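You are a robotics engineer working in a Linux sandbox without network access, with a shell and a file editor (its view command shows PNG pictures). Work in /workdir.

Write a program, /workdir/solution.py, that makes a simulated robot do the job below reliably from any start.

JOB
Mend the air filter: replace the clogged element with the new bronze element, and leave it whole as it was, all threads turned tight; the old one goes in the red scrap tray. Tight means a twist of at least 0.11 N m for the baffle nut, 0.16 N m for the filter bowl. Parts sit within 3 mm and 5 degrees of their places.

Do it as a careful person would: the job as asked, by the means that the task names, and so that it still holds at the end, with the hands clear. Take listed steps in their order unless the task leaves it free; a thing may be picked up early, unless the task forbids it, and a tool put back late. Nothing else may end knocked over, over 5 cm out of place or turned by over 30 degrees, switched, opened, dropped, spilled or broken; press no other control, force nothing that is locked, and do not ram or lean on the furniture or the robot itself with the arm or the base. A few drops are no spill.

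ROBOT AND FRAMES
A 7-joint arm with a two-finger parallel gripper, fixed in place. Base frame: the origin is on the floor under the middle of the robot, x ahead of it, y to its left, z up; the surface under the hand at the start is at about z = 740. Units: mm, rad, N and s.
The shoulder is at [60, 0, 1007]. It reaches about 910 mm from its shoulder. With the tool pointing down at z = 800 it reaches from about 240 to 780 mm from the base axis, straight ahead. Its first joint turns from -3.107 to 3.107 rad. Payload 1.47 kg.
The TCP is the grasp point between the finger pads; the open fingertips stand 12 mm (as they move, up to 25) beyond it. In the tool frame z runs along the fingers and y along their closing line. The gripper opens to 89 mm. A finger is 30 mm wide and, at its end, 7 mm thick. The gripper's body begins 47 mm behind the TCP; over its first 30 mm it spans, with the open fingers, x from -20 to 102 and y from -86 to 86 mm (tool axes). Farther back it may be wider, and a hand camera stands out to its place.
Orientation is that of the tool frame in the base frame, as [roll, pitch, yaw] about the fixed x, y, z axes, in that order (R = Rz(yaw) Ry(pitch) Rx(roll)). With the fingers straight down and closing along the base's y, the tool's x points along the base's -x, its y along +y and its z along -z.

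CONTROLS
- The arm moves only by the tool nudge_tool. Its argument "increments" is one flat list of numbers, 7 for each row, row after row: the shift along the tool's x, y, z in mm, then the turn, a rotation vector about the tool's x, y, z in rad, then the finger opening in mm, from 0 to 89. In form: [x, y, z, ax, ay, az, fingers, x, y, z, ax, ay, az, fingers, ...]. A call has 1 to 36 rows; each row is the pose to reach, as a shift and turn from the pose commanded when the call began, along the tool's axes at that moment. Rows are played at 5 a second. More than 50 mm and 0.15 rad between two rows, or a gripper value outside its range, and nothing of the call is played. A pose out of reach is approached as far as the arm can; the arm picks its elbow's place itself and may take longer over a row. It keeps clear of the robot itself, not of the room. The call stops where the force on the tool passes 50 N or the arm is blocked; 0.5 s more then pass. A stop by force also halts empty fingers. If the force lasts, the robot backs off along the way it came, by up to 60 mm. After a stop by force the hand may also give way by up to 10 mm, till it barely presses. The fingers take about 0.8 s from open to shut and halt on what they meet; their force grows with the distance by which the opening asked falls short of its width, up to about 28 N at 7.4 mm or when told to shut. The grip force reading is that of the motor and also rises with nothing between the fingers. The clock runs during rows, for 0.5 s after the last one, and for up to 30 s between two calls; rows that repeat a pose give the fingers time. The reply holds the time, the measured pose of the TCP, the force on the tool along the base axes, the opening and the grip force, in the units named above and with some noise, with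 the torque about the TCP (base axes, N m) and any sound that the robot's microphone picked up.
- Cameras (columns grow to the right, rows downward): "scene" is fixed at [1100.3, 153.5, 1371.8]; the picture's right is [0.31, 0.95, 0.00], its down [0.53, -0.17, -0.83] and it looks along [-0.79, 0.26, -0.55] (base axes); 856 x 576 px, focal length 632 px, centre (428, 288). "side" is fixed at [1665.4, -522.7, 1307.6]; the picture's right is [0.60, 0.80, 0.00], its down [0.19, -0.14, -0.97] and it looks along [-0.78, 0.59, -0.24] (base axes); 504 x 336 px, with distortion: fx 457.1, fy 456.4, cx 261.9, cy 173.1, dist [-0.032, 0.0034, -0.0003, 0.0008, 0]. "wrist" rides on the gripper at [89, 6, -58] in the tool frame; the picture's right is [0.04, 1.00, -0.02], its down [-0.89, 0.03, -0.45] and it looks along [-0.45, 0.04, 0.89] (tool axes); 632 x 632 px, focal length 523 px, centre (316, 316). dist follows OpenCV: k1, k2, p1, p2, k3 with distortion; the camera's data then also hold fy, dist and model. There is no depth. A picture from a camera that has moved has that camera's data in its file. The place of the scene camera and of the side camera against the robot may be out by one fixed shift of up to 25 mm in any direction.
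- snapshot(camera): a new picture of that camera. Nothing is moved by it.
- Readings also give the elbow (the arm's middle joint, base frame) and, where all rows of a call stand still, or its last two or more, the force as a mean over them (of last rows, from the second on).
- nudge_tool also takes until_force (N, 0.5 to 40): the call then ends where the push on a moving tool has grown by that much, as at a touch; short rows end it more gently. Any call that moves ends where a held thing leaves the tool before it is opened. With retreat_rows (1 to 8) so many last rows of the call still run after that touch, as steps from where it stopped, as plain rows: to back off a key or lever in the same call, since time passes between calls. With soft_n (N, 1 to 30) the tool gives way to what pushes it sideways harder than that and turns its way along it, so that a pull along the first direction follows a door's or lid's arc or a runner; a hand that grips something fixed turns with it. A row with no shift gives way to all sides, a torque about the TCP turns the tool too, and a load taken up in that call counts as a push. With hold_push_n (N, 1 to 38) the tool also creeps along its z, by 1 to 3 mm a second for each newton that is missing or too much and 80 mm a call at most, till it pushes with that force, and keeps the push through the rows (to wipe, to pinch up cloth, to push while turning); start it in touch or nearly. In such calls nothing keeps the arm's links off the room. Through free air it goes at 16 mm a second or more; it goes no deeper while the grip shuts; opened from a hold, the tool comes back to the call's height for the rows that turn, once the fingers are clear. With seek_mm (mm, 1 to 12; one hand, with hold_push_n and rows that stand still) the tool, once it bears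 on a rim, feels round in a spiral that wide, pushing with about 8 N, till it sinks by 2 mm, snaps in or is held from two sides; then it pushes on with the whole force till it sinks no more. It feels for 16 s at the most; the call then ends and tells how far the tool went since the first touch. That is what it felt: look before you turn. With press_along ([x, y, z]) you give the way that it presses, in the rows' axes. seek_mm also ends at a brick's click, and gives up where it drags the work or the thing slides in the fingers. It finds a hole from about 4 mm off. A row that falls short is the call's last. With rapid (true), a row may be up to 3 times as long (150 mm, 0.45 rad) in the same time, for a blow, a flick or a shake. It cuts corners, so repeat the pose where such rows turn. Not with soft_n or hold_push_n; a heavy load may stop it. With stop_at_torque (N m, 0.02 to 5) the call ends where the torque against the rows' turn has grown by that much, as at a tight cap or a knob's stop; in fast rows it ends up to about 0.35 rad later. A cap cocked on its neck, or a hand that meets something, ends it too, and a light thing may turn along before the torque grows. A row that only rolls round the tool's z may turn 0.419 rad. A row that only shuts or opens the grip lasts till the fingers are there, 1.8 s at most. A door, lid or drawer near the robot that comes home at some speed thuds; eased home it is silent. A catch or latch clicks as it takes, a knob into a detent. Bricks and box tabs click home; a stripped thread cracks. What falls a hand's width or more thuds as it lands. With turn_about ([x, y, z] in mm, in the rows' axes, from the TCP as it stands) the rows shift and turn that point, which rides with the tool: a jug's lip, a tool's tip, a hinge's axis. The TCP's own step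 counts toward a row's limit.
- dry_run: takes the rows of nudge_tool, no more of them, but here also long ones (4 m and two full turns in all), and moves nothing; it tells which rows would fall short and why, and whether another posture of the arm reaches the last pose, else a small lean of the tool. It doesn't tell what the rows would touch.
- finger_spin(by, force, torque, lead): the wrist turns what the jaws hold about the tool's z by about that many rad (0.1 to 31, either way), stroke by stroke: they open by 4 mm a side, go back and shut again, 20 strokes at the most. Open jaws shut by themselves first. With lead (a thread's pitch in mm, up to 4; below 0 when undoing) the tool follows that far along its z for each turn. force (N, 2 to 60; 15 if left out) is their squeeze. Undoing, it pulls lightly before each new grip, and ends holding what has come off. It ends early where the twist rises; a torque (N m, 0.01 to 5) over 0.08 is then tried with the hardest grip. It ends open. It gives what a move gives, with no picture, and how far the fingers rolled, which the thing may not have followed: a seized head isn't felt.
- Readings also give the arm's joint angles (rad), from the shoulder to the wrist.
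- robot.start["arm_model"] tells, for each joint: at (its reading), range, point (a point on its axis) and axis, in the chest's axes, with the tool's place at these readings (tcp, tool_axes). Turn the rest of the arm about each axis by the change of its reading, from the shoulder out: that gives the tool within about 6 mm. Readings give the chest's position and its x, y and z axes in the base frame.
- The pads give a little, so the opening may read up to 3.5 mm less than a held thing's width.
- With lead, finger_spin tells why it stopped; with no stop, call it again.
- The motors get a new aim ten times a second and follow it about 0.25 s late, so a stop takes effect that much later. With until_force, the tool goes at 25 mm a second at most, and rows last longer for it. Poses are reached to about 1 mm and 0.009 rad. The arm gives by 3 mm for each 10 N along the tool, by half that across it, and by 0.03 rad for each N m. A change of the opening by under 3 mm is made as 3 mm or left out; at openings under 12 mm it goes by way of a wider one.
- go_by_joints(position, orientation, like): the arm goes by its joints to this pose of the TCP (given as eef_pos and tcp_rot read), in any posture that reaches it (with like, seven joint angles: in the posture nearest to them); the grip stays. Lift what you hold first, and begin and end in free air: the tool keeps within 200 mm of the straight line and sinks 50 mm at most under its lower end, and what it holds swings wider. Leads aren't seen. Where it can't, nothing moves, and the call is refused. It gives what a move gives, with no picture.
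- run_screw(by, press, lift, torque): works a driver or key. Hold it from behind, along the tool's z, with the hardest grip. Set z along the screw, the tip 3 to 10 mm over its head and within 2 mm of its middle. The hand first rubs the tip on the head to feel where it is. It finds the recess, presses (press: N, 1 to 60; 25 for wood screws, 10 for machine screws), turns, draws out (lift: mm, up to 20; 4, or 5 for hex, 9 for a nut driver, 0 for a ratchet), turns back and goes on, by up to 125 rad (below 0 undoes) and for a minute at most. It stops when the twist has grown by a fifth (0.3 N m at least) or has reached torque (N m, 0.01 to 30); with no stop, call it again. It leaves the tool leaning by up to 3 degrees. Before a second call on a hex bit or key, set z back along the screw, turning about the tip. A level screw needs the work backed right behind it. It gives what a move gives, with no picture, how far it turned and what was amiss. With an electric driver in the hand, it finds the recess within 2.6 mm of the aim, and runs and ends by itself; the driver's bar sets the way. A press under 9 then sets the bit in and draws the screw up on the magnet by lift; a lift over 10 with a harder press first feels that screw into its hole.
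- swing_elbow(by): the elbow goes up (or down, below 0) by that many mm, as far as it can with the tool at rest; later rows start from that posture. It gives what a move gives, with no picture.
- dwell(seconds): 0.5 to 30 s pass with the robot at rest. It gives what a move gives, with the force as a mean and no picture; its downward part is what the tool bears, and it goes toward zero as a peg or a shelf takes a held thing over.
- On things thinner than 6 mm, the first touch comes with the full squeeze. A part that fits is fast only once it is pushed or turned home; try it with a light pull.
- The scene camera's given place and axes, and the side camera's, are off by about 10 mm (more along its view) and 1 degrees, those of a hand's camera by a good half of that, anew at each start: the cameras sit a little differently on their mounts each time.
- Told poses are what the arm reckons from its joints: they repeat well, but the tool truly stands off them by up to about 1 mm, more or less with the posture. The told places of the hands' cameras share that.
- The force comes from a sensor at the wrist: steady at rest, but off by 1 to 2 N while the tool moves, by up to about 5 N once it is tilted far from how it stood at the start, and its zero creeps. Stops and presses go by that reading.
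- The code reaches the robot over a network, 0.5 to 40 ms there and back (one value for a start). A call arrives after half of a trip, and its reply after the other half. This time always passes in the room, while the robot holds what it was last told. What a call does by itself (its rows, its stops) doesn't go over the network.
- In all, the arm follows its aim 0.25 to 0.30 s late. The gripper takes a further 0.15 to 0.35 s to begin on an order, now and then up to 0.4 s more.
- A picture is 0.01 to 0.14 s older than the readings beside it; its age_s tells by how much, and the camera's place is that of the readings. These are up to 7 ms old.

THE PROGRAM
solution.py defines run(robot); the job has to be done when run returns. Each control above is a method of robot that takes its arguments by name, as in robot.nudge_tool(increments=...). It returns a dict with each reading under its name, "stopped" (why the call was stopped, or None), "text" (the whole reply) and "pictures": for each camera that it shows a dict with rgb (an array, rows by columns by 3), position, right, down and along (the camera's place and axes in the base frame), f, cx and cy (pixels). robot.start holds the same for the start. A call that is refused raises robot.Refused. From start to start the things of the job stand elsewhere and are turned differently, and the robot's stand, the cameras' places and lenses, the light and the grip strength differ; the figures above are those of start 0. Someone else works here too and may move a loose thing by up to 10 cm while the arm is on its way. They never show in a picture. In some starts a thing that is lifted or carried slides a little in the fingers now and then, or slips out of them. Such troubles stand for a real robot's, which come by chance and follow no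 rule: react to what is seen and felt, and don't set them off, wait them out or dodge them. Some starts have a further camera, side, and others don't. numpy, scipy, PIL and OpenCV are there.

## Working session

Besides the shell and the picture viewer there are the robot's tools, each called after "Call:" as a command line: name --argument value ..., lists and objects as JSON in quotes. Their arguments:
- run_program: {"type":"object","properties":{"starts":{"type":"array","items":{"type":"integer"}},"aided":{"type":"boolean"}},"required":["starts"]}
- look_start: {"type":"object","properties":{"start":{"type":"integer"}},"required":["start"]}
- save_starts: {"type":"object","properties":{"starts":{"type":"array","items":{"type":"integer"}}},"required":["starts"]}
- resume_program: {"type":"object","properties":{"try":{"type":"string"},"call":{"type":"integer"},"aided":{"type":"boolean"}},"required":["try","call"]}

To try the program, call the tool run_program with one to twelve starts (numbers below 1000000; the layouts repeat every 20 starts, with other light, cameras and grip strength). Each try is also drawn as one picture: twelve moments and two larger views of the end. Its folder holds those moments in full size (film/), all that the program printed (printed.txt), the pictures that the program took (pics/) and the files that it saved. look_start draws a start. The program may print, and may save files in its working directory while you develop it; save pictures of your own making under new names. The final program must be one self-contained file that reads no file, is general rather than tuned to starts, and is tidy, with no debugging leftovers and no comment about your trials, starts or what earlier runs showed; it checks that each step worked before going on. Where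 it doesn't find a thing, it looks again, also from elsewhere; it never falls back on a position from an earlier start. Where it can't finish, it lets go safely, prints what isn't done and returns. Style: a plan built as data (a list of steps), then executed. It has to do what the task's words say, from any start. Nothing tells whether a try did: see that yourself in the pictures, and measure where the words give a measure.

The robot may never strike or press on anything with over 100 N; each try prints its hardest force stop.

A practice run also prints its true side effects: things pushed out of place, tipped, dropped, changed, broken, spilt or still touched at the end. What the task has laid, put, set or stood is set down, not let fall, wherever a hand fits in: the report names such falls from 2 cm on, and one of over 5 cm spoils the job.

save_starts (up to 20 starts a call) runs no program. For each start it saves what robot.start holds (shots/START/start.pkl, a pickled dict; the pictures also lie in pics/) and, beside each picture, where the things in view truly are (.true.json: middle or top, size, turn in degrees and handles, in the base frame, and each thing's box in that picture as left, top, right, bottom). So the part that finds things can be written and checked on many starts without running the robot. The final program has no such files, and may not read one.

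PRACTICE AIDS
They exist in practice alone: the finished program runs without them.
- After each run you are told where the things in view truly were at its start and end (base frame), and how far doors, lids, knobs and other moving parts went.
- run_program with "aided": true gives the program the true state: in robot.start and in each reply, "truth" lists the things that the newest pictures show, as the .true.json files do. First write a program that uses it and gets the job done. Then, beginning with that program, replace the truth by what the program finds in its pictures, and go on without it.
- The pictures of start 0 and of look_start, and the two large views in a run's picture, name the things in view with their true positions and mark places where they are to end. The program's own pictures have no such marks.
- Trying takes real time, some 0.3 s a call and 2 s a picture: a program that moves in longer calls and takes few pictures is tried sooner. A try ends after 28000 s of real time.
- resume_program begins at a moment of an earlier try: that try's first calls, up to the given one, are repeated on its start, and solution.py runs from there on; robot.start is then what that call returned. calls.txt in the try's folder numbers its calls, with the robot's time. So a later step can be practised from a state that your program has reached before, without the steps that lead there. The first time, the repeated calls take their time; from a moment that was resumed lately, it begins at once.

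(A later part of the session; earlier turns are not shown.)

View /workdir/tmp/a.png

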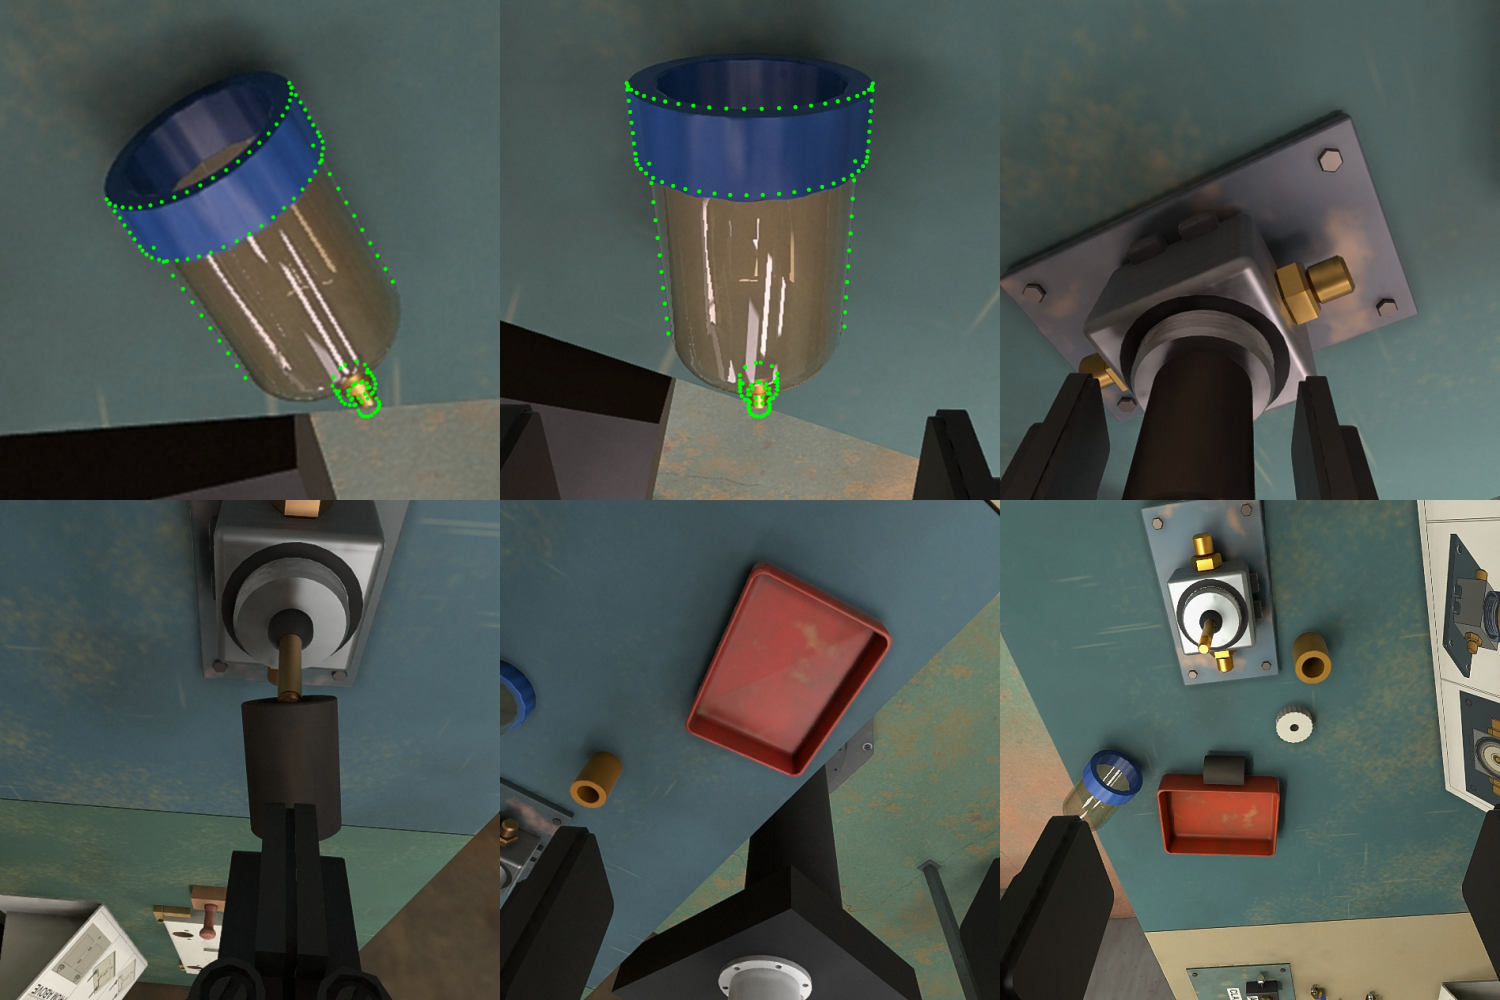

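```bash
cd /workdir && wc -l dev/*.py && cat dev/build.sh && cat dev/p0_head.py dev/p1_parts.py
```

```text
   11 dev/data.py
   69 dev/debug.py
   28 dev/drops.py
   17 dev/e1.py
   20 dev/e2.py
   27 dev/e3.py
   42 dev/e4.py
   13 dev/e5.py
   12 dev/e6.py
  108 dev/e7.py
   10 dev/e8.py
   12 dev/e9.py
   12 dev/j3.py
   66 dev/lib0.py
   13 dev/mont.py
   58 dev/p0_head.py
   40 dev/p1_parts.py
  105 dev/p2_view.py
  188 dev/p3_vision.py
  161 dev/p4_arm.py
  300 dev/p5_bench.py
  301 dev/p6_job.py
   14 dev/t_bowl.py
    8 dev/t_cal.py
   24 dev/t_col.py
   35 dev/t_fit.py
   21 dev/t_geo.py
   30 dev/t_geom.py
   37 dev/t_held.py
   26 dev/t_leaf.py
   18 dev/t_leaf2.py
   23 dev/t_scene.py
   29 dev/t_spot.py
    7 dev/t_spot2.py
   26 dev/t_spot3.py
   25 dev/view.py
 1936 total
#!/bin/bash
# build.sh [extra files]: assemble solution.py
cd /workdir/dev; cat p0_head.py p1_parts.py p2_view.py p3_vision.py p4_arm.py p5_bench.py p6_job.py "$@" > ../solution.py; python3 -m py_compile ../solution.py && wc -l ../solution.py
"""Mend the air filter: take it apart, scrap the clogged element, rebuild it round the bronze one.

The hand camera is calibrated on the bench itself, parts are found by fitting their shapes to
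its pictures, and whatever is set down or fitted is finished by touch. Units: mm, rad, N, N m.
"""
import contextlib
import functools
import itertools
import math
from dataclasses import dataclass, replace
from typing import Callable

import cv2
import numpy as np
from scipy.optimize import least_squares
from scipy.spatial.transform import Rotation

UP = np.array([0.0, 0.0, 1.0])
SHOULDER = np.array([60.0, 0.0, 1007.0])
LEFTMOST = 1.6  # beyond this azimuth the arm comes near the mast on its stand
NOMINAL_BENCH = 740.0
OPEN = 89.0
FINGERTIP = 24.2  # how far the shut fingers reach beyond the TCP


class Mishap(Exception):
    """Something went wrong that another attempt may put right."""


class OutOfReach(Mishap):
    """The arm fell short of a pose."""


def require(condition, complaint):
    if not condition:
        raise Mishap(complaint)


def unit(v):
    return v / np.maximum(np.linalg.norm(v, axis=-1, keepdims=True), 1e-9)


def heading(angle):
    """The level direction at this angle, or one for each of many."""
    return np.stack([np.cos(angle), np.sin(angle), np.zeros_like(angle)], -1)


def azimuth(point):
    return math.atan2(point[1] - SHOULDER[1], point[0] - SHOULDER[0])


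def apart(a, b):
    """The distance as seen from above."""
    return np.linalg.norm((np.asarray(a) - b)[..., :2], axis=-1)


def at_height(point, z):
    return np.array([point[0], point[1], z], float)


@dataclass(frozen=True)
class Part:
    """A round part. Heights run from its foot, but for seat: its foot over the bench when fitted."""
    name: str
    pieces: tuple        # cylinders: (colour, radius, from, to, bore radius)
    seat: float
    grip: float          # where the TCP goes to hold it from above
    width: float         # between the pads
    crisp: float         # how clearly its edges must show for a match to count
    lead: float = 0.0    # pitch of its thread
    travel: float = 0.0  # from the start of the thread to its seat
    tight: float = 0.0   # the twist that the job asks for, N m
    twist: float = 0.0   # the twist that is applied, N m

    @property
    def radius(self):
        return self.pieces[0][1]

    @property
    def height(self):
        return self.pieces[-1][3]

    def middle(self, pose):
        """The middle of its first piece, which is the one that its colour gives away."""
        return pose.foot + pose.axis * self.pieces[0][3] / 2

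    def lowest(self, pose):
        """The height of what it rests on."""
        return pose.foot[2] - self.radius * math.sin(pose.tilt)


BOWL = Part("filter bowl", (("blue", 28.6, 0, 18, 0), (None, 25.7, 18, 72, 0),
                            ("brass", 5.9, 92, 98, 0), ("brass", 3.4, 98, 106, 0)),
            seat=48.5, grip=66, width=51.5, crisp=0.42, lead=2.0, travel=4.7, tight=0.16, twist=0.28)
NUT = Part("baffle nut", (("white", 17, 0, 14, 4.3),),
           seat=100, grip=26, width=34, crisp=0.5, lead=1.25, travel=7.5, tight=0.11, twist=0.2)
OLD = Part("clogged element", (("dark", 14.7, 0, 42, 9.5),), seat=58, grip=31, width=29, crisp=0.6)
NEW = Part("bronze element", (("bronze", 14.7, 0, 42, 9.5),), seat=58, grip=31, width=29, crisp=0.6)
```

```bash
cd /workdir && cat dev/p2_view.py dev/p3_vision.py
```

```text
class View:
    """A picture and its camera, corrected by the mount's error (shift, turn)."""

    def __init__(self, picture, mount=np.zeros(6)):
        self.picture = picture
        self.rgb = np.asarray(picture["rgb"])
        self.f = picture["f"]
        self.centre = np.array([picture["cx"], picture["cy"]]) - 0.5
        axes = np.column_stack([picture[k] for k in ("right", "down", "along")])
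        self.eye = np.asarray(picture["position"]) + axes @ mount[:3]
        self.axes = axes @ Rotation.from_rotvec(mount[3:]).as_matrix()

    def project(self, points):
        seen = (np.asarray(points) - self.eye) @ self.axes
        return self.centre + self.f * seen[..., :2] / np.maximum(seen[..., 2:], 1.0)

    def on_plane(self, pixels, z):
        flat = (np.asarray(pixels, float) - self.centre) / self.f
        rays = np.concatenate([flat, np.ones_like(flat[..., :1])], -1) @ self.axes.T
        return self.eye + rays * (z - self.eye[2]) / np.minimum(rays[..., 2:], -0.05)

    def shows(self, pixels, margin=0):
        size = np.array(self.rgb.shape[1::-1])
        return ((pixels >= margin) & (pixels <= size - 1 - margin)).all(-1)

    def rectify(self, image, grid):
        """The image's values at the points of a grid, and where there are any."""
        pixels = self.project(grid).astype(np.float32)
        values = cv2.remap(image, pixels[..., 0], pixels[..., 1], cv2.INTER_LINEAR)
        return values, self.shows(pixels, 2)


def level_grid(middle, z, reach, cell):
    steps = np.arange(-reach, reach + cell / 2, cell)
    x, y = np.meshgrid(middle[0] + steps, middle[1] + steps)
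    return np.dstack([x, y, np.full_like(x, z)])


def texture_matches(views, middle, z, search):
    """Spots of the bench's wear that two views share: (view, view, pixels, pixels)."""
    grid, half = level_grid(middle, z, 280, 0.8), 24
    maps = []
    for view in views:
        red = np.log(view.rgb[..., 0].astype(np.float32) + 10)
        flat, valid = view.rectify(red, grid)
        smooth = cv2.GaussianBlur(flat, (0, 0), 7)
        detail = np.clip(cv2.GaussianBlur(flat, (0, 0), 1) - smooth, -0.15, 0.15)
        valid = cv2.erode(valid.astype(np.uint8), np.ones((2 * half + 9,) * 2, np.uint8))
        maps.append((detail, valid))
    matches, edge = [], half + search
    spots = range(edge, len(grid) - edge, 30)
    for i, j in itertools.combinations(range(len(views)), 2):
        (one, valid_one), (two, valid_two) = maps[i], maps[j]
        pairs = []
        for r, c in itertools.product(spots, spots):
            if not (valid_one[r, c] and valid_two[r, c]):
                continue
            score = cv2.matchTemplate(two[r - edge:r + edge + 1, c - edge:c + edge + 1],
                                      one[r - half:r + half + 1, c - half:c + half + 1],
                                      cv2.TM_CCOEFF_NORMED)
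            _, best, _, (u, v) = cv2.minMaxLoc(score)
            if best < 0.6 or not (0 < u < 2 * search and 0 < v < 2 * search):
                continue
            around = np.array([score[v, u - 1:u + 2], score[v - 1:v + 2, u]])
            bend = 2 * best - around[:, 0] - around[:, 2]
            if bend.min() > 0.02:
                shift = np.array([u, v]) - search + (around[:, 2] - around[:, 0]) / (2 * bend)
                pairs.append([grid[r, c], grid[r, c] + [*(0.8 * shift), 0]])
        if pairs:
            pairs = np.array(pairs)
            matches.append((i, j, views[i].project(pairs[:, 0]), views[j].project(pairs[:, 1])))
    return matches


def calibrate(pictures, middle):
    """The hand camera's mount error, the bench's height, and spots that surely lie on the bench.

    Upright views cannot tell a higher camera from a lower bench; a touch settles that later.
    """
    spread = np.array([5, 5, 0.01, 0.01, 0.01, 15])
    level = View(pictures[0]).axes.T[:, :2]

    def unpack(x):
        x = x * spread
        return np.r_[level @ x[:2], x[2:5]], NOMINAL_BENCH + x[5]

    def gaps(x):
        mount, z = unpack(x)
        views = [View(p, mount) for p in pictures]
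        return np.concatenate([views[j].project(views[i].on_plane(a, z)) - b
                               for i, j, a, b in matches])

    best = np.zeros(6)
    for search, scales in ((36, (20, 6, 2)), (6, (1, 0.6))):
        mount, z = unpack(best)
        matches = texture_matches([View(p, mount) for p in pictures], middle, z, search)
        require(matches, "the views of the bench have nothing in common")
        for scale in scales:
            best = least_squares(lambda x: np.r_[gaps(x).ravel(), 0.5 * x], best,
                                 loss="cauchy", f_scale=scale).x
    mount, z = unpack(best)
    spots = np.concatenate([View(pictures[i], mount).on_plane(a, z) for i, _, a, _ in matches])
    return mount, z, spots[np.linalg.norm(gaps(best), axis=1) < 1.5]


def ramp(values, none, full):
    return np.clip((values - none) / (full - none), 0, 1)


class Sight(View):
    """A view with its edges, and with its colours judged against the bench's."""

    def __init__(self, picture, mount, bench_colour):
        super().__init__(picture, mount)
        rgb = cv2.GaussianBlur(self.rgb.astype(np.float32), (0, 0), 1.0)
        tone = np.log((rgb + 4) / (np.float32(bench_colour) + 4))
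        light, red, blue = tone[..., 1], tone[..., 0] - tone[..., 1], tone[..., 2] - tone[..., 1]
        yellow = ramp(-blue - 0.6 * red, -0.05, 0.1)
        brass = yellow * ramp(blue, -0.28, -0.45)
        self.colours = {
            "blue": ramp(blue - red, 0.22, 0.4) * ramp(blue, 0.06, 0.16),
            "brass": brass,
            "bronze": brass * ramp(red, 0.3, 0.42),
            "red": ramp(red, 0.45, 0.6) * (1 - yellow),
            "white": ramp(light, 0.25, 0.5) * ramp(blue, -0.42, -0.3)
            * ramp(red, 0.52, 0.42) * ramp(red, 0.04, 0.12),
            "dark": ramp(light, -0.3, -0.5) * ramp(red, 0.1, 0.2) * ramp(red, 0.75, 0.55) * (1 - brass),
            "paper": ramp(light, 0.3, 0.6),
            "bench": ramp(abs(red), 0.2, 0.12) * ramp(abs(blue), 0.22, 0.14) * ramp(abs(light), 0.55, 0.4),
        }
        dx, dy = (cv2.Sobel(tone, cv2.CV_32F, *d, scale=1 / 8) for d in ((1, 0), (0, 1)))
        self.slopes = np.dstack([(dx * dx).sum(2), (dx * dy).sum(2), (dy * dy).sum(2)])

    def colour_at(self, colour, points):
        return self.rectify(self.colours[colour], points)

    def edge_at(self, points, tangents):
        """How clearly an edge runs through each point along its tangent, from 0 to 1."""
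        slopes, shown = self.rectify(self.slopes, points)
        xx, xy, yy = np.moveaxis(slopes, -1, 0)
        u, v = np.moveaxis(unit(self.project(points + tangents) - self.project(points)), -1, 0)
        lengthwise = np.maximum(xx * u * u + 2 * xy * u * v + yy * v * v, 0)
        step = np.maximum(np.sqrt(np.maximum(xx + yy - lengthwise, 0)) - np.sqrt(lengthwise), 0)
        return step / (step + 0.06), shown

    def blobs(self, colour, z, least, most):
        """Outlines of one colour, largest first, that cover least to most mm² at height z."""
        mask = cv2.morphologyEx((self.colours[colour] > 0.5).astype(np.uint8),
                                cv2.MORPH_OPEN, np.ones((2, 2), np.uint8))
        found = []
        for contour in cv2.findContours(mask, cv2.RETR_EXTERNAL, cv2.CHAIN_APPROX_SIMPLE)[0]:
            pixels = cv2.convexHull(contour)[:, 0]
            area = cv2.contourArea(self.on_plane(pixels, z)[:, :2].astype(np.float32))
            if least < area < most:
                found.append((area, pixels))
        return [pixels for _, pixels in sorted(found, key=lambda b: -b[0])]


def mean_shown(values, shown, least=0.6):
    """The mean over each row's visible points; a row that is mostly hidden counts for less."""
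    return (values * shown).sum(1) / np.maximum(shown.sum(1), least * shown.shape[1])


def likeness(part, sight, foot, axis):
    """How well the part's edges and colours match the sight, for each of many poses."""
    foot, axis = foot[:, None], axis[:, None]
    height = ((sight.eye - foot) * axis).sum(-1, keepdims=True)
    aside = sight.eye - foot - height * axis
    near = unit(aside)
    across = np.cross(axis, near)
    distance = np.linalg.norm(aside, axis=-1, keepdims=True)

    def spread(count, start=-1.0, stop=1.0):
        return np.linspace(start, stop, count)[None, :, None]

    def ring(radius, z, angles):
        cos, sin = np.cos(angles), np.sin(angles)
        return foot + axis * z + radius * (cos * near + sin * across), cos * across - sin * near

    lines, tints = [], []
    for colour, radius, low, high, bore in part.pieces:
        flank = np.arccos(np.minimum(radius / distance, 0.95))
        along = spread(int((high - low) / (3 if colour else 5)) + 1, low + 1.5, high - 1.5)
        for side in (-flank, flank):
            points = ring(radius, along, side)[0]
            lines.append((points, np.broadcast_to(axis, points.shape)))
        if colour is None:
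            continue
        facing = np.where(height > (low + high) / 2, high, low)
        end_on = abs(height - facing) > 0.35 * distance
        arc = spread(int(np.clip(1.5 * radius, 10, 24)))
        whole = np.where(end_on, 3 * arc, flank * arc)
        lines.append(ring(radius, low + high - facing, flank * arc))
        lines.append(ring(radius, facing, flank * arc if colour == "blue" else whole))
        skin = [ring(radius, low + (high - low) * k, 0.85 * flank * spread(7))[0] for k in (0.25, 0.75)]
        if bore:
            lines.append(ring(np.where(end_on, bore, radius), np.where(end_on, facing, low + high - facing), whole))
            skin.append(ring(np.where(end_on, (radius + bore) / 2, radius), facing + (low + high - 2 * facing) * 0.1 * ~end_on, whole)[0])
        halo = [ring(radius + 4, spread(4, low, high), side)[0] for side in (-flank, flank)]
        halo.append(ring(radius + 2, low + high - facing + np.sign(low + high - 2 * facing) * 4, flank * spread(5))[0])
        inside, outside = (mean_shown(*sight.colour_at(colour, np.concatenate(p, 1))) for p in (skin, halo))
        tints.append(inside * (1 - outside))
    edges = mean_shown(*sight.edge_at(*(np.concatenate(c, 1) for c in zip(*lines))))
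    return edges, np.average(tints, axis=0, weights=[2, 0.5, 0.5][:len(tints)])


def optimise(score, start, spread, count=700):
    """The best parameters within about the spread of the start, by a narrowing random search."""
    random = np.random.default_rng(0)
    spread = np.array(spread, float)
    tries = start + spread * random.uniform(-1, 1, (3 * count, len(spread)))
    for _ in range(9):
        best = tries[np.argsort(-score(tries))[:count // 25]]
        spread = spread * 0.55
        steps = 0.25 * spread * random.normal(size=(count // 2, len(spread)))
        mixes = best[random.integers(len(best), size=(3, count // 2))]
        tries = np.r_[best, mixes[0] + 0.4 * (mixes[1] - mixes[2]) + steps]
    return tries[np.argmax(score(tries))]


@dataclass
class Pose:
    foot: np.ndarray
    axis: np.ndarray
    score: float = 0.0
    outlined: bool = False    # its edges show
    convincing: bool = False  # and so does its colour

    @property
    def tilt(self):
        return math.acos(np.clip(self.axis[2], -1, 1))

    @property
    def bearing(self):
        return math.atan2(self.axis[1], self.axis[0])


def best_of(poses):
    """The convincing poses, best first."""
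    return sorted((pose for pose in poses if pose.convincing), key=lambda pose: -pose.score)


def fit(part, sights, guess, shift, rise=0, turn=0, tip=0):
    """The pose that matches the sights best, within about so much of a guess."""
    def poses(rows):
        tilt = guess.tilt + rows[:, 4:]
        axis = heading(guess.bearing + rows[:, 3]) * np.sin(tilt) + UP * np.cos(tilt)
        return part.middle(guess) + rows[:, :3] - axis * part.pieces[0][3] / 2, axis

    def match(rows):
        return np.mean([likeness(part, sight, *poses(rows)) for sight in sights], axis=0)

    best = optimise(lambda rows: [1, 0.4] @ match(rows), 0, [shift, shift, rise, turn, tip])[None]
    (foot,), (axis,) = poses(best)
    edges, tint = match(best)[:, 0]
    return Pose(foot, axis, edges + 0.4 * tint, edges > part.crisp, edges > part.crisp and tint > 0.2)


def fit_standing(part, sights, point, shift, rise=0):
    return fit(part, sights, Pose(point, UP), shift, rise)


def fit_lying(part, sights, point, shift, rise=0):
    """The pose of a part on its side, with the middle of its first piece about over the point."""
    guess = Pose(point + [-part.pieces[0][3] / 2, 0, part.radius], heading(0.0))
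    return fit(part, sights, guess, shift, rise, turn=math.pi)


def leaflet_face(origin, x, width, slope):
    """Points on the leaning leaflet, for each row x of: its facing, distance and side shift."""
    width, slope = (g.reshape(1, -1, 1) for g in np.meshgrid(width, slope))
    back = heading(x[:, :1])
    return (origin + back * (x[:, 1:2, None] + 0.45 * slope) + UP * 0.89 * np.maximum(slope, 0)
            + np.cross(back, UP) * (x[:, 2:, None] + width))


def fit_leaflet(sights, origin):
    """Points all over the leaflet that stands behind the origin; none if it isn't there."""
    def share(colour, x, width, slope):
        points = leaflet_face(origin, x, width, slope)
        values, shown = zip(*(sight.colour_at(colour, points) for sight in sights))
        return mean_shown(np.hstack(values), np.hstack(shown), least=0.25)

    def score(x):
        width, slope = np.linspace(-200, 200, 9), [8, 40, 90]
        sides = share("paper", x, [-200, 200], slope) - share("paper", x, [-225, 225], slope)
        return share("paper", x, width, slope) * share("bench", x, width, [-12, -50]) + 0.3 * sides

    best = optimise(score, np.array([azimuth(origin), 200, 0]), [1.3, 160, 320], count=2000)[None]
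    points = leaflet_face(origin, best, np.linspace(-215, 215, 30), np.linspace(0, 300, 21))[0]
    return points if score(best)[0] > 0.4 else points[:0]
```

```bash
cd /workdir && cat dev/p4_arm.py dev/p5_bench.py
```

```text
def tool_axes(yaw, lean=0.0):
    """The tool pointing down, turned about the vertical and leaning about its closing line.

    The camera is on the side that yaw points to, and a lean above 0 raises it.
    """
    return Rotation.from_euler("ZXY", [yaw, math.pi, lean]).as_matrix()


def wrap(angle):
    return (angle + math.pi) % math.tau - math.pi


@dataclass(frozen=True, eq=False)
class Stance:
    """A pose of the hand."""
    tcp: np.ndarray
    yaw: float
    lean: float = 0.0

    def tool(self):
        return tool_axes(self.yaw, self.lean)

    @property
    def wrist(self):
        along = self.tool[:, 2]
        flange = self.tcp - 247 * along
        return flange + 76 * unit(np.cross(np.cross(along, SHOULDER - flange), along))

    @property
    def overreach(self):
        return max(np.linalg.norm(self.wrist - SHOULDER) - 643, 0)

    def shifted(self, by):
        return replace(self, tcp=self.tcp + by)

    def raised(self, by):
        return self.shifted(UP * by)

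    def at_height(self, z):
        return self.raised(z - self.tcp[2])

    def within_reach(self):
        """The nearest stance on the line from the shoulder's axis that the arm can take."""
        outward = heading(azimuth(self.tcp))
        stance = self.shifted(outward * max(270 - apart(self.tcp, SHOULDER), 0))
        while stance.overreach and apart(stance.tcp, SHOULDER) > 270:
            stance = stance.shifted(-outward * (stance.overreach + 0.1))
        return stance

    def clearance(self, points, opening):
        """The least distance from the hand and wrist to the points; below 0 for a point inside."""
        boxes = np.array([  # in the tool's axes: x from, x to, half of y, z to
            (-15, 15, opening / 2 + 12, 25), (-18, 18, 86, -8), (-40, 40, 86, -47),
            (-20, 102, 30, -47), (-75, 105, 60, -77)])
        x, y, z = ((points - self.tcp) @ self.tool).T[:, :, None]
        gaps = np.array([np.maximum(boxes[:, 0] - x, x - boxes[:, 1]), abs(y) - boxes[:, 2],
                         np.maximum(z - boxes[:, 3], -300 - z)])
        to_boxes = np.linalg.norm(np.maximum(gaps, 0), axis=0) + np.minimum(gaps.max(0), 0)
        return np.c_[to_boxes, np.linalg.norm(points - self.wrist, axis=1) - 95].min(initial=999)


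class Arm:
    """The robot's controls, in the base frame."""

    def __init__(self, robot):
        self.robot = robot
        self.reply = robot.start
        self.opening = OPEN

    @property
    def tcp(self):
        return np.array(self.reply["eef_pos"], float)

    @property
    def tool(self):
        return Rotation.from_euler("xyz", self.reply["tcp_rot"]).as_matrix()

    @property
    def stance(self):
        tool = self.tool
        return Stance(self.tcp, math.atan2(tool[0, 1], -tool[1, 1]), math.atan2(tool[2, 0], -tool[2, 2]))

    @property
    def joints(self):
        return np.array(self.reply["joint angles"], float)

    def call(self, control, **arguments):
        """Use a control, and tell why it stopped if it did."""
        self.reply = getattr(self.robot, control)(**arguments)
        return self.reply["stopped"] or ""

    def picture(self, camera="wrist"):
        return self.robot.snapshot(camera=camera)["pictures"][camera]

    def rows(self, stances):
        """The shifts and turns that lead through the stances; turns run on past half a turn."""
        tcp, tool, rows = self.tcp, self.tool, []
        for stance in stances:
            turn = Rotation.from_matrix(tool.T @ stance.tool).as_rotvec()
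            if rows and np.linalg.norm(turn - rows[-1][3:]) > math.pi:
                turn -= math.tau * unit(turn)
            rows.append(np.r_[(stance.tcp - tcp) @ tool, turn])
        return rows

    def increments(self, rows):
        return [float(value) for row in rows for value in (*row, self.opening)]

    def play(self, rows, **options):
        return self.call("nudge_tool", increments=self.increments(rows), **options)

    def set_fingers(self, opening):
        self.opening = opening
        self.play(np.zeros((1, 6)))

    def holds(self, part):
        return self.opening == 0 and -5 < self.reply["grip_width"] - part.width < 7

    def path(self, goal, step):
        """Stances along a straight line, with the wrist rolling the way that has room."""
        now = self.stance
        turn = wrap(goal.yaw - now.yaw)
        last_joint = self.joints[6] + wrap(azimuth(goal.tcp) - azimuth(now.tcp)) - turn
        turn += last_joint - wrap(last_joint)
        shift, tip = goal.tcp - now.tcp, goal.lean - now.lean
        count = math.ceil(max(np.linalg.norm(shift) / step, math.hypot(turn, tip) / 0.13, 1))
        return [Stance(now.tcp + shift * k, now.yaw + turn * k, now.lean + tip * k).within_reach()
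                for k in np.arange(1, count + 1) / count]

    def can_reach(self, goal):
        way = self.path(goal.at_height(max(self.tcp[2], goal.tcp[2] + 70)), 40)[::-3][::-1]
        return "would fall short" not in self.robot.dry_run(increments=self.increments(self.rows(way + [goal])))

    def move(self, goal, step=30, touch=None):
        """Go to a stance. With touch (N), stop on meeting something and tell whether that happened."""
        way = self.path(goal, step)
        options = {"until_force": touch} if touch else {}
        for first in range(0, len(way), 22):
            stretch = way[first:first + 22]
            stop = self.play(self.rows(stretch + stretch[-1:]), **options)
            if "as much as was asked" in stop:
                return True
            require(not stop, f"the arm stopped: {stop}")
            miss, = self.rows(stretch[-1:])
            if np.linalg.norm(miss[:3]) > 5 or np.linalg.norm(miss[3:]) > 0.06:
                raise OutOfReach("the arm can't get there")
        return False

    def settle(self, goal):
        """Go to a stance, and make up for what the move fell short by."""
        for _ in range(3):
            self.move(goal)
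            if np.linalg.norm(self.tcp - goal.within_reach().tcp) < 0.8:
                break

    def raise_elbow(self):
        """Keep the elbow from sagging to one side, where the forearm would meet the stand's mast."""
        if abs(math.sin(self.joints[2])) > 0.3:
            self.call("swing_elbow", by=200)


def column(foot, radius, height):
    """Points over the top of an upright cylinder."""
    rings = heading(np.linspace(0, math.tau, 24, endpoint=False)) * np.reshape([1, 0.5], (2, 1, 1))
    return foot + UP * height + radius * rings.reshape(-1, 3)


def depth_inside(outline, point):
    return cv2.pointPolygonTest(np.float32(outline[:, :2]), (float(point[0]), float(point[1])), True)


def centroid(outline):
    moments = cv2.moments(np.float32(outline[:, :2]))
    return np.array([moments["m10"] / moments["m00"], moments["m01"] / moments["m00"], outline[0, 2]])


def all_round(point):
    """The yaws that the hand can take over a point."""
    return azimuth(point) + np.linspace(-2.9, 2.9, 30)


def scene_sight(picture):
    height, width = picture["rgb"].shape[:2]
    middle = picture["rgb"][height // 3:-height // 3, width // 3:-width // 3]
    return Sight(picture, np.zeros(6), np.median(middle, axis=(0, 1)))


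class Bench:
    """What is known of the bench and the things on it, and the looking that keeps it known."""

    def __init__(self, arm):
        self.arm = arm
        self.mount = np.zeros(6)
        self.z = NOMINAL_BENCH
        self.colour = None
        self.filter = None               # the point of the bench under the filter's stud
        self.leaflet = np.zeros((0, 3))
        self.ground = np.zeros((0, 3))   # spots with bare bench all round them
        self.tray = None                 # its corners
        self.places = {}                 # where each part was last seen

    def seated(self, part):
        return Pose(self.filter + UP * part.seat, UP)

    def on_filter(self, pose):
        return apart(pose.foot, self.filter) < 12 and pose.foot[2] > self.z + 30

    def in_tray(self, pose):
        return depth_inside(self.tray, pose.foot + pose.axis * OLD.height / 2) > 10

    def obstacles(self, but=None):
        """Points on the tops of everything that is known to stand here."""
        points = [self.leaflet]
        if self.filter is not None:
            points += [column(self.filter, *size) for size in ((75, 8), (58, 38), (36, 58), (6, 112))]
        if self.tray is not None:
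            rim = np.linspace(self.tray, np.roll(self.tray, 1, axis=0), 14).reshape(-1, 3)
            points.append(rim + UP * 15)
        for part, pose in self.places.items():
            for _, radius, low, high, _ in part.pieces * (part != but):
                points += [column(pose.foot + pose.axis * along, radius, radius * math.sin(pose.tilt))
                           for along in (low, high)]
        return np.concatenate(points)

    def roomiest(self, stances, opening, but=None, cost=lambda stance: 0):
        """Of some stances, one in reach that is clear of things and easy on the wrist."""
        points = self.obstacles(but)

        def merit(stance):
            roll = abs(wrap(stance.yaw - azimuth(stance.tcp)))
            straight_wrist = max(math.sin(stance.lean) * math.cos(roll) - 0.2, 0)
            awkward = 10 * stance.overreach + 2 * roll + 15 * (roll > 2.6) + 150 * straight_wrist
            return min(stance.clearance(points, opening), 30) - awkward - cost(stance)

        ranked = sorted(stances, key=merit, reverse=True)
        return next(filter(self.arm.can_reach, ranked), ranked[0])

    def travel(self, goal, hang=30):
        """Go up, over whatever is in the way, and down; hand and load reach hang below the TCP."""
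        arm, points, now = self.arm, self.obstacles(), self.arm.stance
        tallest = points[len(self.leaflet):, 2].max(initial=self.z)
        z = max(tallest + 16 + hang, goal.tcp[2], min(now.tcp[2], self.z + 310))
        while z < self.z + 320 and any(stance.at_height(z).clearance(points, OPEN) < 15
                                       for stance in arm.path(goal, 30)):
            z += 20
        if apart(now.tcp, goal.tcp) > 10 or abs(wrap(goal.yaw - now.yaw)) + abs(goal.lean - now.lean) > 0.1:
            if now.tcp[2] < z - 3:
                arm.move(now.at_height(z))
            arm.move(goal.at_height(z))
            arm.raise_elbow()
        arm.settle(goal)

    def sight(self):
        return Sight(self.arm.picture(), self.mount, self.colour)

    def picture_from(self, point, roll, height, ahead=0, aside=0):
        """A picture from over a point, the TCP ahead and aside of it along the tool's level axes.

        Where that is out of reach the camera is turned to the side, whence it sees farther out.
        """
        for yaw in azimuth(point) + np.array([roll, math.copysign(max(abs(roll), 1.6), roll)]):
            stance = Stance(at_height(point, self.z + height) + tool_axes(yaw) @ [ahead, aside, 0], yaw)
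            if stance.overreach < 25:
                break
        with contextlib.suppress(OutOfReach):
            self.travel(stance)
        return self.arm.picture()

    def sight_from(self, *lookout, **offsets):
        return Sight(self.picture_from(*lookout, **offsets), self.mount, self.colour)

    def blob_middles(self, part, sight, z):
        """Where things of the part's colour and rough size stand or lie at level z."""
        colour, radius, _, high, _ = part.pieces[0]
        blobs = sight.blobs(colour, z + high / 2, 0.2 * radius ** 2, 16 * radius ** 2)
        middles = [at_height(centroid(sight.on_plane(blob, z + high / 2)), z)
                   for blob in blobs if sight.shows(blob, 4).all()]
        return [m for m in middles if self.nearby(m) and not self.printed(m, sight)][:5]

    def nearby(self, point):
        return 200 < apart(point, SHOULDER) < 860 and (self.filter is None or apart(point, self.filter) < 560)

    def printed(self, point, sight):
        """Whether the sight shows the leaflet where the point would be."""
        face = self.leaflet[(self.leaflet - sight.eye) @ sight.axes[:, 2] > 20]
        if len(face) < 3:
            return False
        outline = cv2.convexHull(np.float32(sight.project(face)))[:, 0]
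        return depth_inside(outline, sight.project(point)) > 0

    def on_bench(self, part, sights, point, spread):
        """The ways of standing or lying near a point that the sights bear out."""
        point = at_height(point, self.z)
        return best_of([fit_standing(part, sights, point, spread), fit_lying(part, sights, point, spread)])

    def refit(self, part, pose, sights):
        """The part's pose as the sights show it, if it is about the pose given."""
        if self.on_filter(pose):
            return fit_standing(part, sights, self.filter + UP * (part.seat + part.travel / 2), 6, part.travel / 2)
        return fit(part, sights, pose, 8, turn=0.3)

    def spot_tray(self, sight):
        """The corners of the tray or of as much of it as shows, and whether that is all of it."""
        for blob in sight.blobs("red", self.z + 15, 2500, 22000):
            outline = np.float32(sight.on_plane(blob, self.z + 15)[:, :2])
            box = cv2.minAreaRect(outline)
            short, long = sorted(box[1])
            corners = np.array([at_height(corner, self.z + 15) for corner in cv2.boxPoints(box)])
            if short < 135 and long < 170 and self.nearby(corners.mean(0)):
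                return corners, short > 95 and long > 123 and cv2.contourArea(outline) > 0.8 * short * long
        return None, False

    def take_stock(self, sight, but=None):
        """Note where the sight shows the tray and the parts that stand on the bench."""
        corners, whole = self.spot_tray(sight)
        if whole:
            self.tray = corners
        for part in {BOWL, NUT, NEW} - {but}:
            last = self.places.get(part)
            if last and (self.on_filter(last) or self.refit(part, last, [sight]).convincing):
                continue
            middles = [m for m in self.blob_middles(part, sight, self.z) if apart(m, self.filter) > 60]
            for pose in best_of(fit_standing(part, [sight], m, part.radius) for m in middles)[:1]:
                self.places[part] = pose

    def lookouts(self):
        """Points, rolls and heights that between them show the whole bench."""
        for shift, rolls in ((0, (0, 1.6, -1.6)), (-0.55, (0, 1.6, -1.6, -2.5)), (0.3, (-1.6, 0, 2.5))):
            point = SHOULDER + 520 * heading(azimuth(self.filter) + shift)
            for roll in rolls:
                yield point, roll, 320

    def scene_hints(self, find):
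        """Lookouts over the points that find picks out of a new picture of the scene camera."""
        for point in find(scene_sight(self.arm.picture("scene"))):
            yield point, 0, 305

    def locate(self, part):
        """Find a part: where it was, else where the scene camera suggests, else anywhere."""
        def likely(sight):
            poses = [fit_as(part, [sight], middle, part.radius) for middle in self.blob_middles(part, sight, self.z)
                     for fit_as in (fit_standing, fit_lying)]
            return [pose.foot for pose in sorted(poses, key=lambda pose: -pose.score)[:3:2]]

        last, ruled_out = self.places.get(part), []
        known = [(last.foot, 0, 215), (last.foot, 0, 305)] if last else []
        for lookout in itertools.chain(known, self.scene_hints(likely), self.lookouts()):
            sight = self.sight_from(*lookout, ahead=30)
            self.take_stock(sight, but=part)
            poses = best_of(self.refit(part, pose, [sight]) for pose in (last, self.seated(part)) if pose)
            for middle in [] if poses else self.blob_middles(part, sight, self.z):
                if all(apart(middle, m) > 15 for m in ruled_out) and self.on_bench(part, [sight], middle, part.radius):
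                    sights = [self.sight_from(middle, roll, 200) for roll in (-0.9, 0.9)]
                    poses = self.on_bench(part, sights, middle, part.radius + 5)
                    if poses:
                        break
                    ruled_out.append(middle)
            if poses:
                self.places[part] = poses[0]
                return poses[0]
        raise Mishap(f"the {part.name} is nowhere to be seen")

    def locate_tray(self):
        """Find the tray in the same way."""
        def reds(sight):
            middles = [centroid(sight.on_plane(blob, self.z)) for blob in sight.blobs("red", self.z, 6000, 40000)]
            return [middle for middle in middles if self.nearby(middle)][:3]

        known = [] if self.tray is None else [(self.tray.mean(0), 0, 240)]
        for point, roll, height in itertools.chain(known, self.scene_hints(reds), self.lookouts()):
            for _ in range(3):
                corners, whole = self.spot_tray(self.sight_from(point, roll, height, ahead=50))
                if whole:
                    self.tray = corners
                    return
                if corners is None:
                    break
                point, height = corners.mean(0), 305
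        raise Mishap("the scrap tray is nowhere to be seen")

    def free_spot(self, part):
        """A handy place on the bare bench with room round it for the hand."""
        require(len(self.ground), "there is no free place on the bench")
        points = self.obstacles(but=part)

        def merit(spot):
            tall = points[points[:, 2] > self.z + 45]
            room = min(apart(points, spot).min(), 75) + 0.5 * min(apart(tall, spot).min(), 125)
            stretch = max(abs(apart(spot, SHOULDER) - 480) - 130, 0) + 500 * max(azimuth(spot) - LEFTMOST, 0)
            return room + min((apart(self.ground, spot) < 60).sum(), 12) - 0.1 * apart(spot, self.filter) - stretch

        return at_height(max(self.ground, key=merit), self.z)

    def find_filter(self):
        """Find the filter by its blue collar, to within the hand camera's unknown mount error."""
        def bowls(sight):
            poses = [fit_standing(BOWL, [sight], middle, 30, rise=15)
                     for middle in self.blob_middles(BOWL, sight, self.z + BOWL.seat)]
            return [pose.foot for pose in best_of(poses)]

        sweep = [(SHOULDER + 580 * heading(azimuth(self.arm.tcp) + turn), 0, 330)
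                 for turn in (0, 0.4, -0.4, 0.8, -0.8, 1.2, -1.2)]
        for point, roll, height in itertools.chain(self.scene_hints(bowls), sweep):
            picture = self.picture_from(point, roll, height, ahead=30)
            view = View(picture)
            colours, shown = view.rectify(view.rgb, level_grid(point, self.z, 150, 5))
            self.colour = np.median(colours[shown], axis=0)
            for foot in bowls(Sight(picture, self.mount, self.colour)):
                self.filter = at_height(foot, self.z)
                self.places = {BOWL: self.seated(BOWL)}
                return
        raise Mishap("the filter is nowhere to be seen")

    def feel_height(self, spot):
        """The bench's height at a bare spot, by a light touch of the shut fingers."""
        arm = self.arm
        arm.opening = 0
        stance = self.roomiest([Stance(spot + UP * FINGERTIP, yaw) for yaw in all_round(spot)], 0)
        self.travel(stance.raised(30))
        require(arm.move(stance.raised(-30), step=2, touch=3), "the bench isn't where it seemed")
        arm.move(arm.stance.raised(3))
        require(arm.move(arm.stance.raised(-7), step=0.5, touch=2), "the bench isn't where it seemed")
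        z = arm.tcp[2] - FINGERTIP
        arm.move(arm.stance.raised(50))
        arm.opening = OPEN
        return z

    def survey(self):
        """Look all round the filter: calibrate the hand camera and map the bench."""
        self.mount, self.z = np.zeros(6), NOMINAL_BENCH
        self.find_filter()
        rolls = np.array([2.4, 0.8, -0.8, -2.4, -1.6, 0, 1.6])
        pictures = [self.picture_from(self.filter, *lookout) for lookout in zip(
            rolls, [305] * 4 + [215] * 3, [0, 40, -10, 30, 20, 0, 20], [40, -40, 40, -40, 0, 25, -25])]
        self.mount, self.z, spots = calibrate(pictures, self.filter)
        require(len(spots) > 80, "the hand camera could not be calibrated")
        views = [View(picture, self.mount) for picture in pictures]
        samples = [view.rectify(view.rgb, level_grid(self.filter, self.z, 170, 5)) for view in views[:4]]
        self.colour = np.median(np.concatenate([colours[shown] for colours, shown in samples]), axis=0)
        self.map_out(pictures, spots)
        z = self.feel_height(self.free_spot(None))
        self.mount[:3] += (z - self.z) * views[0].axes[2]
        self.z = z
        self.map_out(pictures, spots)

    def map_out(self, pictures, spots):
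        sights = [Sight(picture, self.mount, self.colour) for picture in pictures]
        bowl = fit_standing(BOWL, sights[4:], at_height(self.filter, self.z + BOWL.seat), 20, rise=4)
        require(bowl.convincing, "the filter doesn't show clearly")
        self.filter = at_height(bowl.foot, self.z)
        self.places = {part: self.seated(part) for part in (BOWL, NUT, OLD)}
        self.leaflet = fit_leaflet(sights[:4], self.filter)
        for sight in sights[:4]:
            self.take_stock(sight)
        spots = np.array([at_height(s, self.z) for i, s in enumerate(spots) if (apart(spots[:i], s) > 12).all()])
        patches = spots[:, None] + level_grid([0, 0], 0, 32, 8).reshape(1, -1, 3)
        bare = np.max([np.prod(sight.colour_at("bench", patches), axis=0) for sight in sights], axis=0).mean(1)
        spots = spots[bare > 0.75]
        self.ground = np.array([spot for spot in spots if (apart(spots, spot) < 42).sum() >= 6])
```

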